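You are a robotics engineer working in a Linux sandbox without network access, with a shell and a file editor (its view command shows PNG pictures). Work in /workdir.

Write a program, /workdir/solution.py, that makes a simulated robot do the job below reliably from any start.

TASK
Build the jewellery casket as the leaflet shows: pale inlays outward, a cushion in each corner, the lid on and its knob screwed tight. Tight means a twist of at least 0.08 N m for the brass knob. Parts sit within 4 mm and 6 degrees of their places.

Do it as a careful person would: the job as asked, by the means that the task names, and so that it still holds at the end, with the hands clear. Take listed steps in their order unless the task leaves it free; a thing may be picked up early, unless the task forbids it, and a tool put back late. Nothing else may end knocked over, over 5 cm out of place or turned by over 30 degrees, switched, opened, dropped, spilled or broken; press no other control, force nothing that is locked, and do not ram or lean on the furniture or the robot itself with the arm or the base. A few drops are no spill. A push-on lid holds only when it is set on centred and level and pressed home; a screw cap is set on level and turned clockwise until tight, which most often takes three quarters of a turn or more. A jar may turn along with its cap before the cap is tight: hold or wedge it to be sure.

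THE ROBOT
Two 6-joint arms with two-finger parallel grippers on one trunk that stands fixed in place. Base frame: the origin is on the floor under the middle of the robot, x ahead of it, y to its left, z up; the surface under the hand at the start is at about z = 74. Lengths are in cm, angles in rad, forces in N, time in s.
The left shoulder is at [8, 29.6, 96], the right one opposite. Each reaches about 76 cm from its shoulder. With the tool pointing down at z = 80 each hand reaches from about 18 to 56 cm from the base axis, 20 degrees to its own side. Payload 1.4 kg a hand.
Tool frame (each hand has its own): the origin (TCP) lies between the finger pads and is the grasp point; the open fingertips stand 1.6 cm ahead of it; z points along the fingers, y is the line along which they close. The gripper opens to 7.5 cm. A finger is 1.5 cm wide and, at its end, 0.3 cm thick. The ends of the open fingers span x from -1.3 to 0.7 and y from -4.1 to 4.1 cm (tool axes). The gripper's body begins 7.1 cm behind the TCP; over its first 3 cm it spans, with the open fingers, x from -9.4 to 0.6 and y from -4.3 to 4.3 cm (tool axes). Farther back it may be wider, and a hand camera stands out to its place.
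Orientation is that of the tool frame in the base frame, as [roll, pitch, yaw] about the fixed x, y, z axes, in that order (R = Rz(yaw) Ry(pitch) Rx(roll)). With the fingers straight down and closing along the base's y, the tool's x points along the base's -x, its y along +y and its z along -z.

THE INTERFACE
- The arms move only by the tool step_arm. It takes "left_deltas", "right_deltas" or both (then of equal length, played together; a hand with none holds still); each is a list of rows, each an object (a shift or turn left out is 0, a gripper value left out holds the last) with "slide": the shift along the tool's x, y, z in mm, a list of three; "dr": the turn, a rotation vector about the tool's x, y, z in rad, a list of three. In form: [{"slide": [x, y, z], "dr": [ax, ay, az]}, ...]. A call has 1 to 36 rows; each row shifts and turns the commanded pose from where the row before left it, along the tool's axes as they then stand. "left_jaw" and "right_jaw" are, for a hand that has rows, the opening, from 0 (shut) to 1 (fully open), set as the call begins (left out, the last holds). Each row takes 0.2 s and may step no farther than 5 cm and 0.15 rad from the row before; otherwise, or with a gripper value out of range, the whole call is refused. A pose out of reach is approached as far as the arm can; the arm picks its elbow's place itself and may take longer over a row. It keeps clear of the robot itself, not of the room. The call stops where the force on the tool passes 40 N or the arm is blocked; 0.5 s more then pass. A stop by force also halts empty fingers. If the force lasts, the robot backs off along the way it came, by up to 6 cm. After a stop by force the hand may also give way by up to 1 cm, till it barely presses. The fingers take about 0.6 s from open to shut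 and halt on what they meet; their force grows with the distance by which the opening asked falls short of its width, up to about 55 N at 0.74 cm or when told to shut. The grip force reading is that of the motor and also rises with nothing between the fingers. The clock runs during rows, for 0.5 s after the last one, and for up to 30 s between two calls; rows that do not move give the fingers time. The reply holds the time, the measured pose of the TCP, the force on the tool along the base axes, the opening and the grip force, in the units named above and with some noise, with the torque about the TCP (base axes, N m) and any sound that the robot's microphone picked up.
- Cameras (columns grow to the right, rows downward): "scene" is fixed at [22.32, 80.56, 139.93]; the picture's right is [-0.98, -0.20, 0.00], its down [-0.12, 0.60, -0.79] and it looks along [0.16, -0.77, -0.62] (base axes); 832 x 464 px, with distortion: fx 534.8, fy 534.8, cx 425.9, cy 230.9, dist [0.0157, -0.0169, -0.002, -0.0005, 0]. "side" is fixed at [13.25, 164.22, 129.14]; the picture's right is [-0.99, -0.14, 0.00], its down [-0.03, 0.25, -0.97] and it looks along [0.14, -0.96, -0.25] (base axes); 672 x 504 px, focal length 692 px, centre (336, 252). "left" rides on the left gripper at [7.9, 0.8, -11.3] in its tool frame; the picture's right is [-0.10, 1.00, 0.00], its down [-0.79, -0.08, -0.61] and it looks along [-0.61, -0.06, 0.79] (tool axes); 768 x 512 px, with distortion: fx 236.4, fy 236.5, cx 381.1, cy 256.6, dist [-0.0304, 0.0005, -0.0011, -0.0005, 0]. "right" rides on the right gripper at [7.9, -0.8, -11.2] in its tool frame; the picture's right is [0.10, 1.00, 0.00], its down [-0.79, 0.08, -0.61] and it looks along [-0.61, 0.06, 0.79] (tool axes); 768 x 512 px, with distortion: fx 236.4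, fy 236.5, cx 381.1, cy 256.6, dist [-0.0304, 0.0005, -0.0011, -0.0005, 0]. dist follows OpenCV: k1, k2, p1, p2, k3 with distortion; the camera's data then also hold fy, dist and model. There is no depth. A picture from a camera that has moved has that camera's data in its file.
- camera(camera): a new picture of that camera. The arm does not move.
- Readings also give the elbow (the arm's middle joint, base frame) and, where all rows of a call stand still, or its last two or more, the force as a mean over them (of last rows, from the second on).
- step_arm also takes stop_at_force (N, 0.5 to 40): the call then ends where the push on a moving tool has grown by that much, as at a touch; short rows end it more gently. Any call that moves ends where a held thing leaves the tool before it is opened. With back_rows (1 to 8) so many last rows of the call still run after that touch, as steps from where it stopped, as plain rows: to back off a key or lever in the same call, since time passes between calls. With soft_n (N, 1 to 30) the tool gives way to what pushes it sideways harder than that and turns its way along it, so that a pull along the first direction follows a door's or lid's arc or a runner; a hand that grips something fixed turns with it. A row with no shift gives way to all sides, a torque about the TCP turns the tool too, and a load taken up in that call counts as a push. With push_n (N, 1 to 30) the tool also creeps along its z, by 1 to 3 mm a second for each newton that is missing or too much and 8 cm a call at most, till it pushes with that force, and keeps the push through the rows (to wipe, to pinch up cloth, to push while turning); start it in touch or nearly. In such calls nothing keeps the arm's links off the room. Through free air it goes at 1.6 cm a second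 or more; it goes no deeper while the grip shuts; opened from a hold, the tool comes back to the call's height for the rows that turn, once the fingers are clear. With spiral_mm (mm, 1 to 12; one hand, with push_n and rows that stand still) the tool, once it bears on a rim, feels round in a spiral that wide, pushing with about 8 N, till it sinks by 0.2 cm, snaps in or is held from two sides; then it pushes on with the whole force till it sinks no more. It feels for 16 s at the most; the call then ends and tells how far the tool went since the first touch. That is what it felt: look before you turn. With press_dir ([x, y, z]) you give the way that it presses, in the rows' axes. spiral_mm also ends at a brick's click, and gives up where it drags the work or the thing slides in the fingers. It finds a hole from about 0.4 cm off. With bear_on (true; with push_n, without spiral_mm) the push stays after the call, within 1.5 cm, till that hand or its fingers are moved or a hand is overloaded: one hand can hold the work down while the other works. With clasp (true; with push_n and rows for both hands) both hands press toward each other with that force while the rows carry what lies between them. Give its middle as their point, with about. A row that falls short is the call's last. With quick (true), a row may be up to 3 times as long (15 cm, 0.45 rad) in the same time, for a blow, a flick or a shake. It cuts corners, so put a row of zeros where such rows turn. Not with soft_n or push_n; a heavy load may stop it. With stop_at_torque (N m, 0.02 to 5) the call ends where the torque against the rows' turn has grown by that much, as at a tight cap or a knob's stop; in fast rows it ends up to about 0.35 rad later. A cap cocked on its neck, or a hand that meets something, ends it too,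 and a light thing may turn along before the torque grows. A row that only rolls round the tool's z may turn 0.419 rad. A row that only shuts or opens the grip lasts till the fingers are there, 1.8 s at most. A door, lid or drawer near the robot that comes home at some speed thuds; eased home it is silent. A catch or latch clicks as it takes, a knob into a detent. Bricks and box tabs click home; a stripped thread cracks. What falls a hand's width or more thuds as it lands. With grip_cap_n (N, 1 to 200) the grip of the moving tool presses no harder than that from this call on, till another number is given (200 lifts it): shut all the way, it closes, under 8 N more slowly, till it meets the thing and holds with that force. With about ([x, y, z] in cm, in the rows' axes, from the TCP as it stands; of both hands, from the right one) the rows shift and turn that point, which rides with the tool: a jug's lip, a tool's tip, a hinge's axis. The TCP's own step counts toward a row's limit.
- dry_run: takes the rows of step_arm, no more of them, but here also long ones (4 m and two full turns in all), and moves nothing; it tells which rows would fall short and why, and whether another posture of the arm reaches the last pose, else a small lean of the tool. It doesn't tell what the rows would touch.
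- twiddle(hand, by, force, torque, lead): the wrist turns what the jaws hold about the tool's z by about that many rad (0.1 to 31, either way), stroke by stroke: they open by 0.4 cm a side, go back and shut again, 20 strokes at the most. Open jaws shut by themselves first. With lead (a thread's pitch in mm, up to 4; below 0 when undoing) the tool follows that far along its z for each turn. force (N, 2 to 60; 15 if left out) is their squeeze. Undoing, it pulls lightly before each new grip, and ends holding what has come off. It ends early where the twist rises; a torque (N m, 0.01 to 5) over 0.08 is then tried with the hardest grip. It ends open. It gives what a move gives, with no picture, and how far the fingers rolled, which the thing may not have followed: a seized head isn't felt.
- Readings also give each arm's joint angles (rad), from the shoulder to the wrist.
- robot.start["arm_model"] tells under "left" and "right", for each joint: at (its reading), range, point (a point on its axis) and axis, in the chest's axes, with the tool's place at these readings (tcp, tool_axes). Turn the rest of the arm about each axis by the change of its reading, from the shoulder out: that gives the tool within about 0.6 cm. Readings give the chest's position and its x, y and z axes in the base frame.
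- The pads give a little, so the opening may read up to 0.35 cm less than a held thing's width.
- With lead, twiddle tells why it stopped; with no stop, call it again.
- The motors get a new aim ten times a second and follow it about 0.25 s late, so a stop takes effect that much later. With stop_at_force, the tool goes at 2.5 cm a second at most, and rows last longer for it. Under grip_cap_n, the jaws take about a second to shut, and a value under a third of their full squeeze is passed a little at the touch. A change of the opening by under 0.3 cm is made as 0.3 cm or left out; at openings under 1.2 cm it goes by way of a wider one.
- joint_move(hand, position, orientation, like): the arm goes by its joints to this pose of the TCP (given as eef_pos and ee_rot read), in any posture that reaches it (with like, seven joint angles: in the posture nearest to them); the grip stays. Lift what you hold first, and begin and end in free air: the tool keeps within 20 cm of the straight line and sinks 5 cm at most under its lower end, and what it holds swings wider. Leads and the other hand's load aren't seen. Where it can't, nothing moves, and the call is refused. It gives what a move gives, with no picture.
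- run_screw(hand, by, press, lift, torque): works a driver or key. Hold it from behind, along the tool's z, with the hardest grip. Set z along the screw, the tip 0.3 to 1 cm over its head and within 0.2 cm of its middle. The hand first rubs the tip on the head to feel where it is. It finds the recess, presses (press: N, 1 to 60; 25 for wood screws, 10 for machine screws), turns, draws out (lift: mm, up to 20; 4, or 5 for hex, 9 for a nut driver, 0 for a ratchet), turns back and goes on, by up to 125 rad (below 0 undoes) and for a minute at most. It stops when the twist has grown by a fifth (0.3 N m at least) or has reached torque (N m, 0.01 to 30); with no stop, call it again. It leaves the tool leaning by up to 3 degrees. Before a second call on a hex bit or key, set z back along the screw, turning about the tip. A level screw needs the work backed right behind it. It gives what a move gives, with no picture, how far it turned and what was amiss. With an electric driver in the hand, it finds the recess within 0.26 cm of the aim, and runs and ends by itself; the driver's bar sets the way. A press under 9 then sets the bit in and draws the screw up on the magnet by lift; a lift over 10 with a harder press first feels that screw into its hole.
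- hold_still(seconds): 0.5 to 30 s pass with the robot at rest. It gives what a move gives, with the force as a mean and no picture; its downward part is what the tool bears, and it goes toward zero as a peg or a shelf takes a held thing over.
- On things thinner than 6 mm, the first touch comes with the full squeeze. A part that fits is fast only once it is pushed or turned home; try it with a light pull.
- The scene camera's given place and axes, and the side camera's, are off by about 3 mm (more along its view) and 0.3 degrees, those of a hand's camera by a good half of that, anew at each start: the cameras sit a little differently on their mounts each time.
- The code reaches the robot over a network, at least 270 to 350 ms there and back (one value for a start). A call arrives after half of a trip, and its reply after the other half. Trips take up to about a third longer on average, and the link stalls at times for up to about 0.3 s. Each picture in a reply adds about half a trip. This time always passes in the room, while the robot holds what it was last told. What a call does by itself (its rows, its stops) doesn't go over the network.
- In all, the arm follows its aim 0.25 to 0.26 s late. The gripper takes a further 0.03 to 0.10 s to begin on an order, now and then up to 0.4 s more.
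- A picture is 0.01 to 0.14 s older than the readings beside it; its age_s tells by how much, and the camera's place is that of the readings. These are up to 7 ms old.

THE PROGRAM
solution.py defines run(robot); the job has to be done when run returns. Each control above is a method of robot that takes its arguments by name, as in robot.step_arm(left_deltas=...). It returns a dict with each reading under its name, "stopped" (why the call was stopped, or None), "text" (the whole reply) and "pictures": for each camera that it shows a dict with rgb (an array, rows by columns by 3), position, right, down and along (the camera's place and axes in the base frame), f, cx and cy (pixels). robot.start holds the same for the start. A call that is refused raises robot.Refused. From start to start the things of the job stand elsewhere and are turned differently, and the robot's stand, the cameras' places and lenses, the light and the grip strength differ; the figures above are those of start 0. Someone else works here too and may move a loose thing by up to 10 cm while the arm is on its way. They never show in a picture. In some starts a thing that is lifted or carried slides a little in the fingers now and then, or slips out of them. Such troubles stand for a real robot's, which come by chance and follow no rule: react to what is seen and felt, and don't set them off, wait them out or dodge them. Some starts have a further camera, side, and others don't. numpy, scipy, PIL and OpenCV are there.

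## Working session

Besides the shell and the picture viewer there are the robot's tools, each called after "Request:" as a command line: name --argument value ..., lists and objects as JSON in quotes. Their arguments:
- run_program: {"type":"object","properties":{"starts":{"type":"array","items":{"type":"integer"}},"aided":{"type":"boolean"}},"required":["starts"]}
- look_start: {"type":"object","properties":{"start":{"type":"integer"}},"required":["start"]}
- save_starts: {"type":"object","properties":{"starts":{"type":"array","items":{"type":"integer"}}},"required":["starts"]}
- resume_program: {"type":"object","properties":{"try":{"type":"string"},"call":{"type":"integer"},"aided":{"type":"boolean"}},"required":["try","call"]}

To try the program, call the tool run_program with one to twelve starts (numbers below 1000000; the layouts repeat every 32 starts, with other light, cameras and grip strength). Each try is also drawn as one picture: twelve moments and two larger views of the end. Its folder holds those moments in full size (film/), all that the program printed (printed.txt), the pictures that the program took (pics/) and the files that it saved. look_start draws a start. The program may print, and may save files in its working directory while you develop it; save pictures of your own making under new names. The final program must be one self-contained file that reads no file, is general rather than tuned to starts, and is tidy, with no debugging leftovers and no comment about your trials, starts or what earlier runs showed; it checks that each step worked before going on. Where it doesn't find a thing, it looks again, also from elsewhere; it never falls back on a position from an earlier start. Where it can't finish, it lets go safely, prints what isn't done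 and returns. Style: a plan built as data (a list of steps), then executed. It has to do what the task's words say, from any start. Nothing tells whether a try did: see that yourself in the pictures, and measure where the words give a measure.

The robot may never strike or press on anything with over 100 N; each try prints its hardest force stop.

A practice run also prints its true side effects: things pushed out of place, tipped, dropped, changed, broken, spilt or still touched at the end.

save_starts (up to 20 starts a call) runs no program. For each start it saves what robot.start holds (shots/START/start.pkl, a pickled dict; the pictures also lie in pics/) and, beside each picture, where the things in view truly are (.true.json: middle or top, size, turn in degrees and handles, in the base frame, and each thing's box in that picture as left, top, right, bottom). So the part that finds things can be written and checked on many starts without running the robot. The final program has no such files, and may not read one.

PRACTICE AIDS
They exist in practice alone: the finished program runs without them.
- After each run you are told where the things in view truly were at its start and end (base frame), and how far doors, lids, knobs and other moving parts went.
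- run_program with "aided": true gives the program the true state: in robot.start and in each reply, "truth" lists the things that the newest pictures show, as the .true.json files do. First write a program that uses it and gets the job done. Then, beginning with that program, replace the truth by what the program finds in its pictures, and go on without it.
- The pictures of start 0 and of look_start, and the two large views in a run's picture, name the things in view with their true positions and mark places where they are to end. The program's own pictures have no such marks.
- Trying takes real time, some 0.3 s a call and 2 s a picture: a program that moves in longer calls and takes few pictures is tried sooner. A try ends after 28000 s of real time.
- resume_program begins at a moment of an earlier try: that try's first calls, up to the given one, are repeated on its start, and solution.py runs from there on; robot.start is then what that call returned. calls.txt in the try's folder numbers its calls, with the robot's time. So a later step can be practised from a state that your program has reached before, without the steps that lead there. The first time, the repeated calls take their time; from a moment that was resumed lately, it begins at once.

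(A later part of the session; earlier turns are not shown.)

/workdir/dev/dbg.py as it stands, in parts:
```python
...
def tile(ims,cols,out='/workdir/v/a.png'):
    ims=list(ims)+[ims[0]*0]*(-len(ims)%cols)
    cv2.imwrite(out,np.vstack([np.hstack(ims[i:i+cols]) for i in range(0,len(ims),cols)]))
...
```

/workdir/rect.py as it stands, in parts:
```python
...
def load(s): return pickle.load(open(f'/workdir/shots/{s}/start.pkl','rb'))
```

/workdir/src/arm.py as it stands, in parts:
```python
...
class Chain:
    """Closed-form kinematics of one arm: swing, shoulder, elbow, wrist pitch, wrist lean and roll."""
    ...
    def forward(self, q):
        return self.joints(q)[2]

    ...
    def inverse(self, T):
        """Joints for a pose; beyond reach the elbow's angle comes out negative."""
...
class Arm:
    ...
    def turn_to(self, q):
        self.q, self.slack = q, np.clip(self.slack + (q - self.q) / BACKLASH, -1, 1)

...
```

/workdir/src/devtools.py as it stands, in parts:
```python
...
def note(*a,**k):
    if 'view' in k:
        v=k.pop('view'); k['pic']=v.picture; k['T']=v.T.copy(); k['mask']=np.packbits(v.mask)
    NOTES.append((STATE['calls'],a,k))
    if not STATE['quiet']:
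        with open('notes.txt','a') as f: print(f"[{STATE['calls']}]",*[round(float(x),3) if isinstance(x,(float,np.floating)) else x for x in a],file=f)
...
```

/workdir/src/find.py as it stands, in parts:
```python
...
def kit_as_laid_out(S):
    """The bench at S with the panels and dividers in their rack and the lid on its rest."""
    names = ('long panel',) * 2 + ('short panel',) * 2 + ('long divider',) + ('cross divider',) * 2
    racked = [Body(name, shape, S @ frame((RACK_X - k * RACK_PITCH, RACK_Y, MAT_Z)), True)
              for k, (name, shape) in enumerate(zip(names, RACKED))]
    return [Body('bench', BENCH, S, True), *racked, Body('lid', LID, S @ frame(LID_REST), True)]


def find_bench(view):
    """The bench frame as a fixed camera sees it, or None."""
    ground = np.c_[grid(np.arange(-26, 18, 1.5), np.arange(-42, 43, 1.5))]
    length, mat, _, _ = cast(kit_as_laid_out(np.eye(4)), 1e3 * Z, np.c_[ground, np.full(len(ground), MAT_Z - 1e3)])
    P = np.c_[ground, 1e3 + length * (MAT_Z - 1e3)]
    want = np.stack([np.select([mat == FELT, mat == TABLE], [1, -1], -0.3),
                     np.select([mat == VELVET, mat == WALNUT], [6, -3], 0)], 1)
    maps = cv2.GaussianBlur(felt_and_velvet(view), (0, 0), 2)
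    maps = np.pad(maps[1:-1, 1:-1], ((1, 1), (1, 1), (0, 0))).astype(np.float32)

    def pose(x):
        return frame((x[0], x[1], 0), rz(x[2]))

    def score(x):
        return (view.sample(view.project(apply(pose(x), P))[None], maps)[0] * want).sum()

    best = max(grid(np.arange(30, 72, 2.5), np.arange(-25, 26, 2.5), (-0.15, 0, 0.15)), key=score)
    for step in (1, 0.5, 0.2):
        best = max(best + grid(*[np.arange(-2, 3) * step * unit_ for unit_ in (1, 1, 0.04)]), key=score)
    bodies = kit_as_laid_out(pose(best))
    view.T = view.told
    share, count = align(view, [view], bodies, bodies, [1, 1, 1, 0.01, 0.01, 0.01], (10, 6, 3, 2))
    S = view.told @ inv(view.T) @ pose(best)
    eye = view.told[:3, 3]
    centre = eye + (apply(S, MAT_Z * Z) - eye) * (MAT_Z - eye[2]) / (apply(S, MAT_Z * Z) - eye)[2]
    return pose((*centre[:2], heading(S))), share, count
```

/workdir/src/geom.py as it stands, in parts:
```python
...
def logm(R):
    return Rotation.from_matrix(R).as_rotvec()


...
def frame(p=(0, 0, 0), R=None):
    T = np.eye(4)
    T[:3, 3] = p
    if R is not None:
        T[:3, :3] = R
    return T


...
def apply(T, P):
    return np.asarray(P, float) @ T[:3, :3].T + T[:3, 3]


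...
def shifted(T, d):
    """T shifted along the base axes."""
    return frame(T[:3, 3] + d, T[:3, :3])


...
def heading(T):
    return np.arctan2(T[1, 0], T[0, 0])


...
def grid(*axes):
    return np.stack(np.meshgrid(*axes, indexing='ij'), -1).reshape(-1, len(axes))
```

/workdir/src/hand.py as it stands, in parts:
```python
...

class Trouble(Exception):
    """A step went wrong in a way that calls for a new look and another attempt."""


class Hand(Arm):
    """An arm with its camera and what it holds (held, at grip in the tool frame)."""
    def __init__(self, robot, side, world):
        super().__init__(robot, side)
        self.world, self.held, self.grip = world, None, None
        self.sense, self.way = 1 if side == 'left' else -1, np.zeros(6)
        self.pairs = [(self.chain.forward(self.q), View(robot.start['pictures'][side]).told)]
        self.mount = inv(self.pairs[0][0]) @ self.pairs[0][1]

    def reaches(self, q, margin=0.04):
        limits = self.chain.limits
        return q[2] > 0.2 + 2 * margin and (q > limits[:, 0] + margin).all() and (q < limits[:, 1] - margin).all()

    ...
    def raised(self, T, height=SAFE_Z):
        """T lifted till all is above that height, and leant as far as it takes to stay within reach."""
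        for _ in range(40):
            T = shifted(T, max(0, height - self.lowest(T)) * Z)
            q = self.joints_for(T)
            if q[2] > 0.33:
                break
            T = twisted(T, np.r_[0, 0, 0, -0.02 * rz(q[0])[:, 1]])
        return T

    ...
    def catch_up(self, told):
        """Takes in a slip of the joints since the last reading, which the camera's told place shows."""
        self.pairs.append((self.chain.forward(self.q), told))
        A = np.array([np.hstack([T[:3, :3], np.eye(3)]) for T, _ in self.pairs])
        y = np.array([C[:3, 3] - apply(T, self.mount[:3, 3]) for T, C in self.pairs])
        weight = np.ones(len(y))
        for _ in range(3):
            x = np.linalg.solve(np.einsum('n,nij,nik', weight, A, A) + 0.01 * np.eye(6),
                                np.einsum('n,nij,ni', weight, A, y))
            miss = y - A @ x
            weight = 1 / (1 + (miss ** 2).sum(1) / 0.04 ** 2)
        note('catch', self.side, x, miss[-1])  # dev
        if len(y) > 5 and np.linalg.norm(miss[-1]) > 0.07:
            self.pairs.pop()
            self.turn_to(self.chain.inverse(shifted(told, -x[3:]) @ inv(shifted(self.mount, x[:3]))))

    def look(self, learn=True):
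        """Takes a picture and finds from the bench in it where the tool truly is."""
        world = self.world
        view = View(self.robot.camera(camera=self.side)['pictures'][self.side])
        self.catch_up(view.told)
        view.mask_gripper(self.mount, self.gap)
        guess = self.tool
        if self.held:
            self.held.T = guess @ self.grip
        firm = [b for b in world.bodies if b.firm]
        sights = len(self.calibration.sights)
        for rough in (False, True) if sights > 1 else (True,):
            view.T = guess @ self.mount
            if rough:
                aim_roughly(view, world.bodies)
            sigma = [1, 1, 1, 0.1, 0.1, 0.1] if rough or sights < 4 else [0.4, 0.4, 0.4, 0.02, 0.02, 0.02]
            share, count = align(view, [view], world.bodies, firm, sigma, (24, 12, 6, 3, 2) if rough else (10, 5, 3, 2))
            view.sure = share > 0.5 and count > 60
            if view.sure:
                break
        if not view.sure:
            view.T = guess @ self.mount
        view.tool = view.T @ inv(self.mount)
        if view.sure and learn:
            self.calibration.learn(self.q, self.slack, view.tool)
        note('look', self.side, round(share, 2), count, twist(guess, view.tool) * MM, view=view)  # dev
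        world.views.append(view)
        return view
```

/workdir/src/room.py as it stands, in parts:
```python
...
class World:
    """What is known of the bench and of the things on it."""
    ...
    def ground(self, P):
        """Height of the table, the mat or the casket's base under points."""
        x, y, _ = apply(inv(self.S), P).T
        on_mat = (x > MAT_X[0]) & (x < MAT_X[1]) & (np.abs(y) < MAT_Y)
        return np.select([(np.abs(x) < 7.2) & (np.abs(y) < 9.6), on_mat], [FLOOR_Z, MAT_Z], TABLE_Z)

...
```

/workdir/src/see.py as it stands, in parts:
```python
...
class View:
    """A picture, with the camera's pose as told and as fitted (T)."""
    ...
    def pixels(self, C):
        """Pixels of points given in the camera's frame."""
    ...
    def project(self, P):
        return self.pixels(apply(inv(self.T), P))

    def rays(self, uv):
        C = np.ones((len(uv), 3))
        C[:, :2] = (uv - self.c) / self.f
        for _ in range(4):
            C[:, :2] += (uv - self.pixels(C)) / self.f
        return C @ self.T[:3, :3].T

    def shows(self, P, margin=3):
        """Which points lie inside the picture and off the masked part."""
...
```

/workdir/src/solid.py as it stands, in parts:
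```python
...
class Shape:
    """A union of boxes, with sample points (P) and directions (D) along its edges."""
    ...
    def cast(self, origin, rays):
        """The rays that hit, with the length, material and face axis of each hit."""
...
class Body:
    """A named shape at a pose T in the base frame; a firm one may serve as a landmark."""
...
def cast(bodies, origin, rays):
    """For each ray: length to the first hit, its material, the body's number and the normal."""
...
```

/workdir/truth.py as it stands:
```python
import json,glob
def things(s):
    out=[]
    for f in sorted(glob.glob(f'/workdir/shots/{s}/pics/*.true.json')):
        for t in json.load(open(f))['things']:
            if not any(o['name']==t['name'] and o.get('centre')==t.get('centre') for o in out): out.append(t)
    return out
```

```bash
cd /workdir && sed -i 's/            if q\[2\] > 0.33:/            if q[2] > 0.33 and q[3] < self.chain.limits[3, 1] - 0.06:/' src/hand.py && cat > dev/data.py <<'E'
from dbg import *
from hand import *
import glob,os,sys,json
sys.path.insert(0,'/workdir')
from truth import things
STATE['quiet']=True
def load_run(d):
    L=pickle.load(open(f'/workdir/runs/{d}/log.pkl','rb')); views=[]
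    for c,a,k in L['notes']:
        if 'pic' in k:
            v=View(k['pic']); v.T=k['T']; v.mask=np.unpackbits(k['mask'])[:v.h*v.w].reshape(v.h,v.w)>0; v.call=c; v.what=a; v.k=k; views.append(v)
    L['views']=views; return L
def true_base(s):
    lid=[x for x in things(s%32) if x['name']=='casket lid'][0]['centre']; return np.array([lid[0]-3.7,lid[1]+25,0])
def bgr(v): return (255*(v.rgb/255)**.7).astype(np.uint8)[...,::-1].copy()
E
cat > t4.py <<'E'
import sys; sys.path.insert(0,'dev')
from data import *
for d in sorted(os.listdir('runs')):
    if d[:3] in('009','010'):
        L=pickle.load(open(f'runs/{d}/log.pkl','rb'))
        out=[]
        for s in('left','right'):
            c=[a for _,a,k in L['notes'] if a[0]=='catch' and a[1]==s]
            if len(c)>=3:
                ch=Chain(L['start']['arm_model'][s],np.array(L['start']['chest position']))
                class R: start=L['start']
                h=Hand(R,s,None); out+=[h.mount[:3,3]+c[-1][2][:3],logm(h.mount[:3,:3])/DEG]
        if out: print(d,*out)
L=load_run('010_start2'); tile([cv2.resize(bgr(v),(576,384),interpolation=cv2.INTER_AREA) for v in L['views']],3)
E
python t4.py
```

```text
009_start0 [  7.916   0.78  -11.168] [-28.459 -31.408  91.865] [  7.91   -0.792 -11.216] [-30.638 -27.746  81.192]
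009_start11 [  7.929   0.761 -11.176] [-28.427 -31.418  91.745]
009_start2 [  7.905   0.787 -11.138] [-28.43  -31.485  91.679] [  7.879  -0.772 -11.203] [-30.542 -27.845  81.027]
009_start3 [  7.876   0.764 -11.2  ] [-28.412 -31.34   91.613]
009_start6 [  7.898   0.778 -11.21 ] [-28.415 -31.393  91.853] [  7.874  -0.783 -11.329] [-30.589 -27.716  81.132]
009_start7 [  7.904   0.769 -11.272] [-28.395 -31.32   91.782] [  7.887  -0.743 -11.183] [-30.478 -27.727  81.15 ]
009_start8 [  7.89    0.762 -11.222] [-28.367 -31.349  91.789]
009_start9 [  7.877   0.777 -11.162] [-28.497 -31.42   91.789] [  7.905  -0.764 -11.238] [-30.644 -27.7    81.167]
010_start14 [  7.905   0.783 -11.264] [-28.501 -31.309  91.816] [  7.877  -0.76  -11.248] [-30.681 -27.665  81.198]
010_start2 [  7.9     0.781 -11.14 ] [-28.43  -31.485  91.679] [  7.893  -0.754 -11.147] [-30.542 -27.845  81.027]
010_start21 [  7.906   0.776 -11.182] [-28.357 -31.427  91.765] [  7.901  -0.787 -11.126] [-30.469 -27.754  81.107]
010_start24 [  7.903   0.775 -11.149] [-28.398 -31.39   91.824] [  7.888  -0.784 -11.272] [-30.489 -27.733  81.182]
010_start27 [  7.905   0.769 -11.229] [-28.584 -31.441  91.801] [  7.888  -0.765 -11.232] [-30.658 -27.777  81.14 ]
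010_start4 [  7.909   0.769 -11.181] [-28.414 -31.413  91.817]
010_start7 [  7.894   0.78  -11.262] [-28.395 -31.32   91.782] [  7.899  -0.766 -11.233] [-30.478 -27.727  81.15 ]
```

View /workdir/v/a.png

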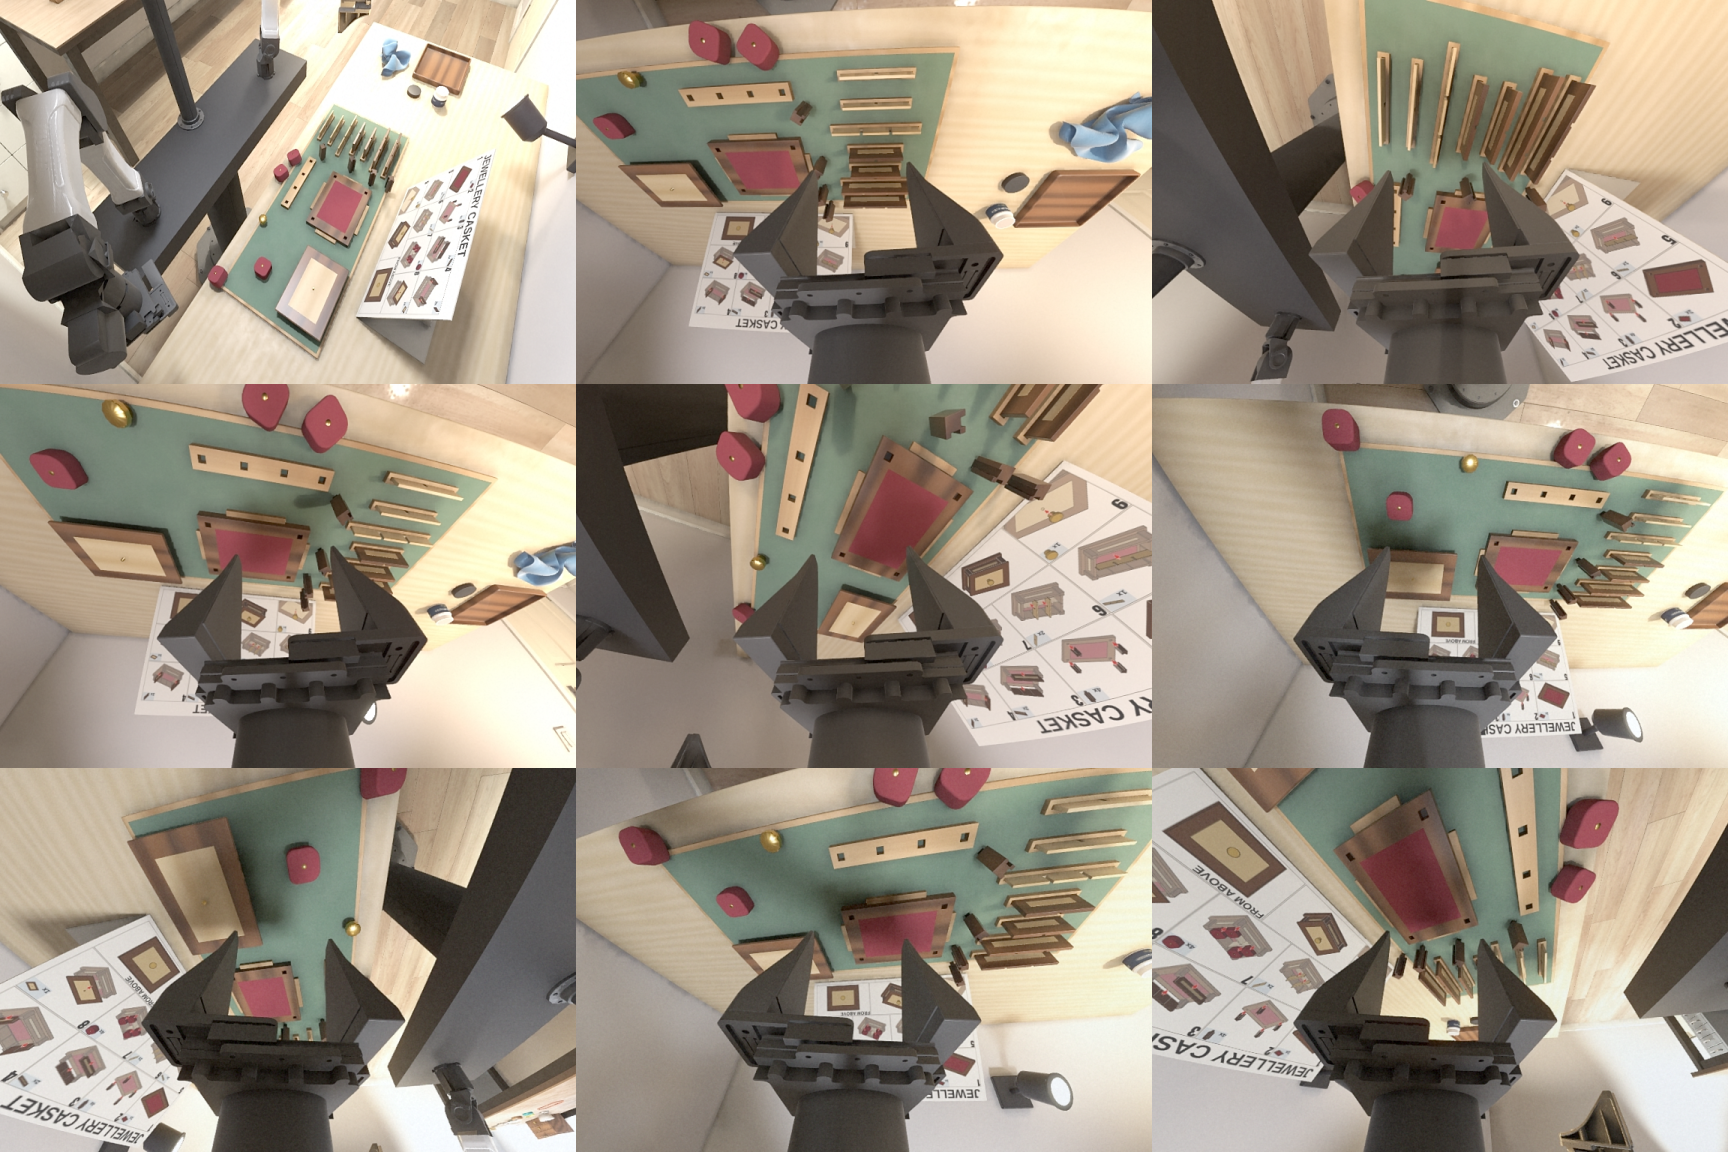

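```bash
cd /workdir && python - <<'E'
p='/workdir/src/hand.py'; s=open(p).read()
a=s.index("        self.sense, self.way"); b=s.index("    def reaches")
s=s[:a]+"""        self.sense, told = 1 if side == 'left' else -1, View(robot.start['pictures'][side]).told
        self.mount = frame(CAMERA_PLACE * (1, self.sense, 1), self.chain.forward(self.q)[:3, :3].T @ told[:3, :3])
        self.misreadings = []
        self.catch_up(told)

"""+s[b:]
a=s.index("        self.pairs.append"); b=s.index("    def look(")
s=s[:a]+"""        T = told @ inv(self.mount)
        self.misreadings.append(T[:3, 3] - self.chain.forward(self.q)[:3, 3])
        usual = np.median(self.misreadings, 0)
        if len(self.misreadings) > 3 and np.linalg.norm(self.misreadings[-1] - usual) > 0.09:
            note('slipped', self.side, 10 * (self.misreadings[-1] - usual))  # dev
            self.turn_to(self.chain.inverse(shifted(T, -usual)))

"""+s[b:]
s=s.replace("\n\nclass Trouble","\nCAMERA_PLACE = np.array([7.9, 0.78, -11.22])\n\n\nclass Trouble")
open(p,'w').write(s)
E
cat >> dev/data.py <<'E'
def bench_of(L): return find_bench(View(L['start']['pictures']['scene']))[0]
def true_loose(s,S):
    """True things expressed in the frame in which the run saw the bench (upright ones only are exact)."""
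    M=S@frame(-true_base(s)); out=[]
    for t in things(s%32):
        if t['name']=='corner post': out.append(('post',M@frame(t['centre'],rz(t['yaw']*DEG)),t))
        if 'cushion' in t['name']: out.append(('cushion',M@frame(t['centre'],rz(t['yaw']*DEG)),t))
    return out
RUNS=[d for d in sorted(os.listdir('/workdir/runs')) if d[:3] in('009','010')]
E
cat > t4.py <<'E'
import sys; sys.path.insert(0,'dev')
from data import *
cols={TABLE:(0,200,255),BEECH:(0,140,255),FELT:(0,160,0),WALNUT:(200,200,200),VELVET:(200,150,255),MAPLE:(0,220,220),'post':(0,0,0),'cushion':(0,0,200)}
im=np.full((3,560,560,3),255,np.uint8); pts=[]
for d in RUNS:
    s=int(d.split('start')[1]); L=load_run(d); S=bench_of(L); B=kit_as_laid_out(S); n=len(B)
    for k,T,t in true_loose(s,S):
        if t['tilt']<5: B.append(Body(k,Shape([box(.7,.7,(-1.7,3.1),WALNUT)]) if k=='post' else Shape([box(1.6,1.6,1.3,VELVET)]),T))
    for v in L['views']:
        uv=grid(np.arange(2,v.w,3),np.arange(2,v.h,3)); uv=uv[~v.mask[uv[:,1],uv[:,0]]]; r=v.rays(uv.astype(float))
        ln,mat,who,N=cast(B,v.T[:3,3],r); P=apply(inv(S),v.T[:3,3]+ln[:,None]*r); ok=(P[:,0]>-24)&(P[:,0]<13)&(abs(P[:,1])<42)
        l=np.log(cv2.GaussianBlur(v.rgb,(0,0),.8)[uv[:,1],uv[:,0]]+8); l=l-np.median(l[ok&(mat==FELT)],0)
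        F=np.c_[l[:,0]-l[:,1],l[:,1]-l[:,2],l.mean(1)]
        for m,c in cols.items():
            i=np.flatnonzero(ok&(np.isin(who,[j for j,b in enumerate(B) if b.name==m]) if isinstance(m,str) else (mat==m)&(who<n)))
            for f in F[np.random.permutation(i)[:40]]: pts.append((f,c))
for j in np.random.permutation(len(pts)):
    f,c=pts[j]
    for k,(x,y) in enumerate(((f[0]*300+60,300-f[1]*300),(f[0]*300+60,220-f[2]*180),(f[1]*300+280,220-f[2]*180))): cv2.circle(im[k],(int(x),int(y)),1,c,-1)
for k in range(3):
    for a in np.arange(-2,2,.25):
        x=int(a*300+(280 if k==2 else 60)); y=int(300-a*300 if k==0 else 220-a*180)
        cv2.putText(im[k],f'{a:g}',(x,555),0,.35,(255,0,0)); cv2.line(im[k],(x,535),(x,545),(255,0,0)); cv2.putText(im[k],f'-{a:g}' if 0 else f'{a:g} -',(0,y+3),0,.35,(255,0,0))
tile(list(im),3)
E
python t4.py
```

```text
(no output)
```

View /workdir/v/a.png

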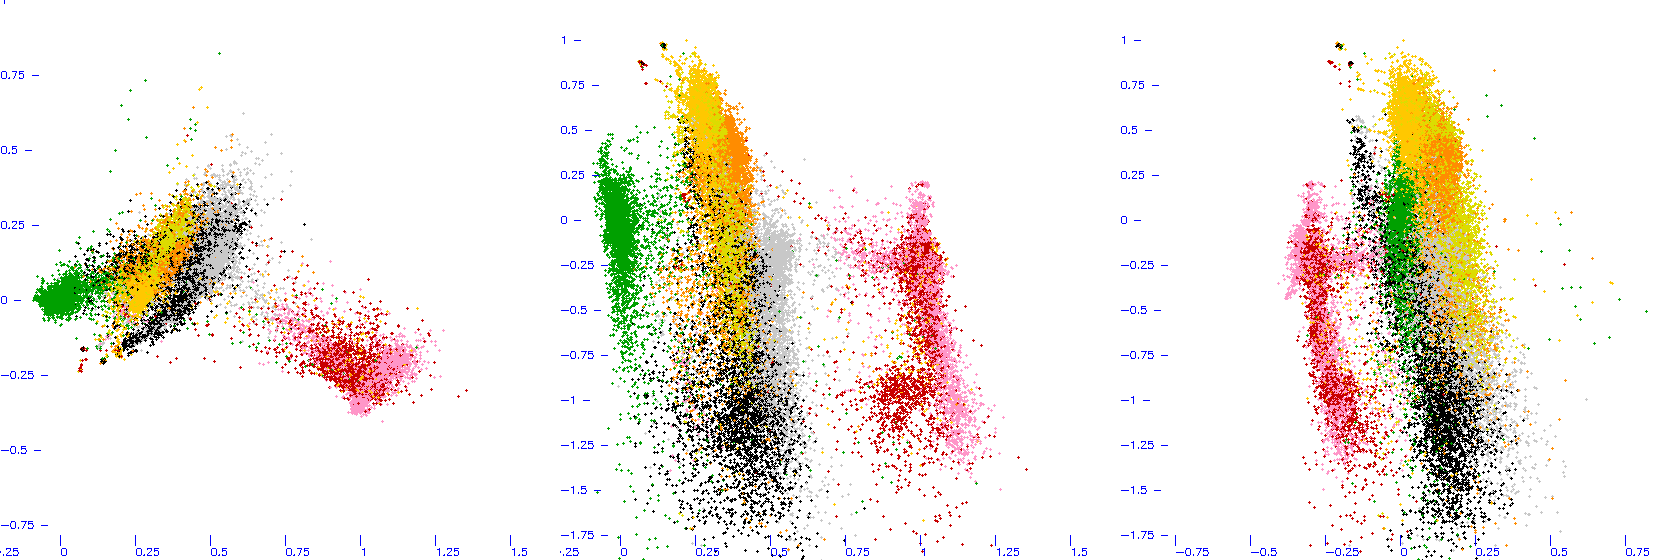

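```bash
cd /workdir && python - <<'E'
p='/workdir/src/find.py'; s=open(p).read()
s=s.replace("    return pose((*centre[:2], heading(S))), share, count\n","    return pose((*centre[:2], heading(S))), share, count\n"+'''

def ramp(x, zero, one):
    return np.clip((x - zero) / (one - zero), 0, 1)


def clues(view, bodies):
    """At half size: how far each pixel speaks for an unknown post, cushion or knob, and its known depth."""
    h, w = view.h // 2, view.w // 2
    uv = grid(np.arange(h), np.arange(w))[:, ::-1] * 2 + 0.5
    free = ~view.mask[:2 * h:2, :2 * w:2]
    depth, mat = np.zeros((h, w), np.float32), np.full((h, w), UNKNOWN)
    depth[free], mat[free] = cast(bodies, view.T[:3, 3], view.rays(uv[free.ravel()]))[:2]
    level = np.log(cv2.resize(view.rgb[:2 * h, :2 * w], (w, h), interpolation=cv2.INTER_AREA) + 8)
    if (mat == FELT).sum() < 200:
        return np.zeros((h, w, 4), np.float32)
    level -= np.median(level[mat == FELT], 0)
    red, yellow, light = level[..., 0] - level[..., 1], level[..., 1] - level[..., 2], level.mean(2)

    def near(*materials):
        return cv2.dilate(np.isin(mat, materials).astype(np.uint8), np.ones((3, 3)))

    velvet = ramp(red - yellow, 0.6, 0.9)
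    dark = np.maximum(ramp(light - 1.5 * red, -0.55, -1.0), 1 - near(TABLE, BEECH, MAPLE))
    brass = ramp(yellow - 0.8 * red + 0.15 * np.minimum(light + 0.3, 0), 0.03, 0.2) * ramp(red, 0.05, 0.15)
    walnut = ramp(red, 0.1, 0.22) * (1 - velvet) * dark * (1 - brass * ramp(light, -0.8, -0.4))
    maps = [match * (1 - near(material, UNKNOWN)) - (1 - match) * doubt
            for match, material, doubt in ((walnut, WALNUT, 1), (velvet, VELVET, 1), (brass, BRASS, 0.4))]
    return np.dstack([*maps, depth]).astype(np.float32)


def support(sights, P, kind):
    """From -1 to 1: how well the views agree that the points are filled by that kind of thing."""
    flat, total, weight = P.reshape(-1, 3), 0, 0.8
    for view, maps in sights:
        C = apply(inv(view.T), flat)
        u, v = np.round((view.pixels(C).T - 0.5) / 2).astype(int)
        inside = (u >= 0) & (v >= 0) & (u < maps.shape[1]) & (v < maps.shape[0]) & (np.abs(C[:, 0]) < 2 * C[:, 2])
        found = maps[v * inside, u * inside]
        seen = inside & (found[:, 3] > C[:, 2] - 0.3)
        total, weight = total + found[:, kind] * seen, weight + seen * np.maximum(np.abs(found[:, kind]), 0.3)
    return (total / weight).reshape(P.shape[:-1])
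''')
open(p,'w').write(s)
E
cat > t4.py <<'E'
import sys; sys.path.insert(0,'dev')
from data import *
rows=[]
for d in ['010_start2','010_start7','010_start21','010_start27','009_start6','009_start9','010_start24','010_start14']:
    s=int(d.split('start')[1]); L=load_run(d); S=bench_of(L); W=World(S); t=time.time()
    sights=[(v,clues(v,W.bodies)) for v in L['views']]; t1=time.time()-t
    xy=grid(np.arange(20,-27,-.25),np.arange(45,-45,-.25)); P=apply(S,np.c_[xy,0*xy[:,0]]); P[:,2]=W.ground(P)
    m=[np.mean([support(sights,P+z*Z,k) for z in zs],0) for k,zs in ((2,(1,1.8)),(0,(.9,3,5)),(1,(.8,2)))]
    im=(np.dstack(m).reshape(188,360,3).clip(-.2,1)+.2)/1.2*255
    im[...,0]=np.maximum(im[...,0],(support(sights,P+.9*Z,0).reshape(188,360).clip(0,1))*140)
    rows.append(cv2.resize(im.astype(np.uint8),None,fx=1.4,fy=1.4)); print(d,round(t1,1),round(time.time()-t,1))
tile(rows,3)
E
python t4.py
```

```text
010_start2 2.9 3.2
010_start7 3.0 3.3
010_start21 3.1 3.3
010_start27 3.0 3.2
009_start6 3.0 3.2
009_start9 3.0 3.2
010_start24 3.1 3.3
010_start14 3.0 3.2
```

View /workdir/v/a.png

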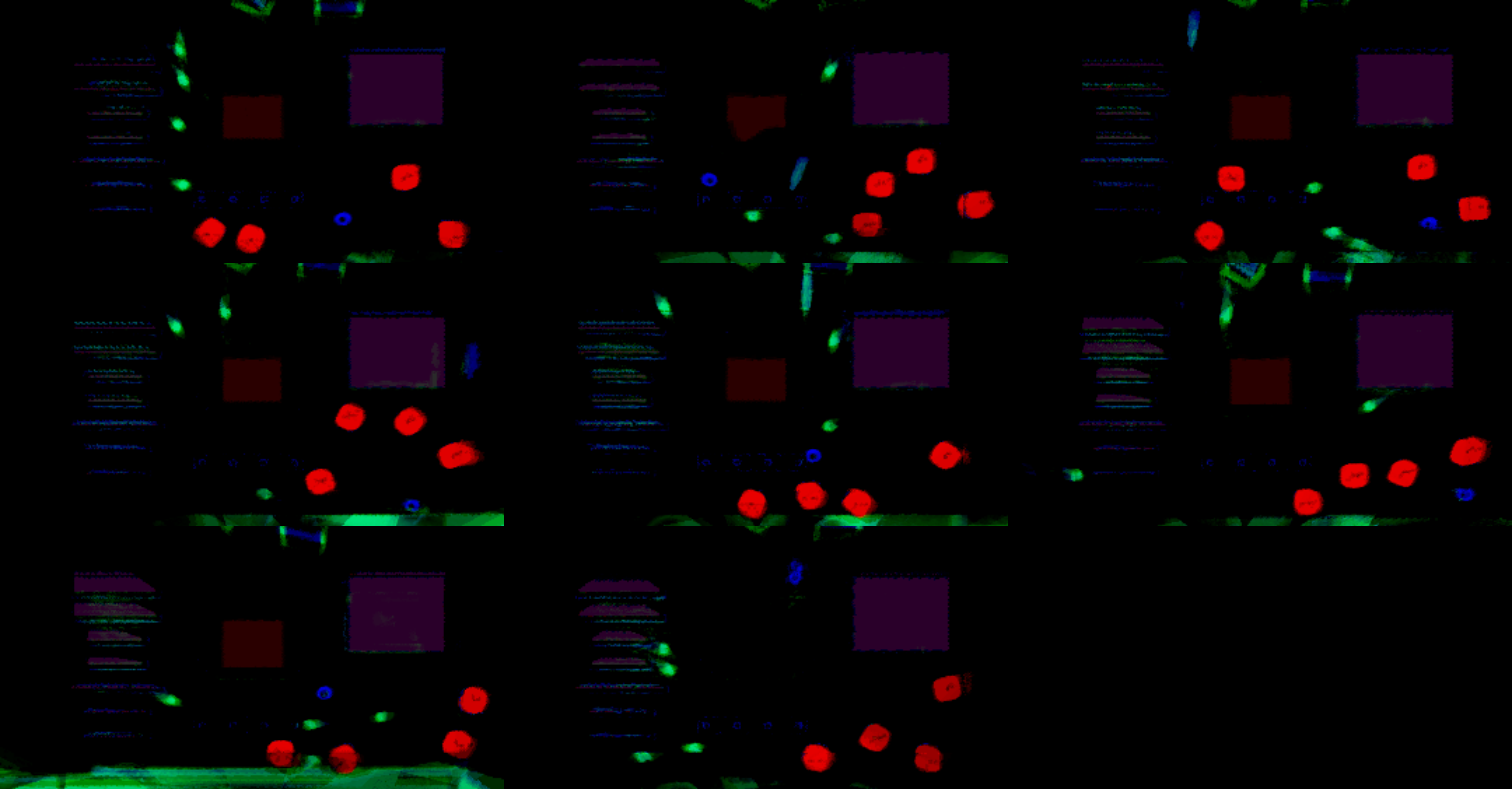

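```bash
cd /workdir && cat >> dev/data.py <<'E'
def crop(v,P,cm=9,W=220,gamma=.8):
    C=apply(inv(v.T),P); c=v.project(P); s=W/(cm*v.f[0]/max(C[2],1))
    im=cv2.warpAffine(v.rgb,np.array([[s,0,W/2-s*c[0]],[0,s,W/2-s*c[1]]]),(W,W),flags=cv2.INTER_CUBIC)
    return (255*(im.clip(0,255)/255)**gamma).astype(np.uint8)[...,::-1].copy()
E
cat > t4.py <<'E'
import sys; sys.path.insert(0,'dev')
from data import *
ims=[]
def show(d,p,cm,n=7):
    L=load_run(d); S=bench_of(L); P=apply(S,p); V=sorted([v for v in L['views'] if v.shows(P[None])[0]],key=lambda v:apply(inv(v.T),P)[2]/v.f[0])
    c=[crop(v,P,cm) for v in V[:n]]; ims.extend(c+[c[0]*0]*(n-len(c)))
show('010_start27',(2.6,-38.7,74.9),11)
show('010_start2',(-19,-16.3,76.3),7)
show('010_start7',(-12,8.5,76.3),7)
show('010_start14',(8.2,-7,76.3),7) if 0 else show('009_start6',(-14.3,-10,76.3),7)
show('010_start2',(-22.4,.2,76),9)
tile(ims,7)
E
python t4.py
```

```text
(no output)
```

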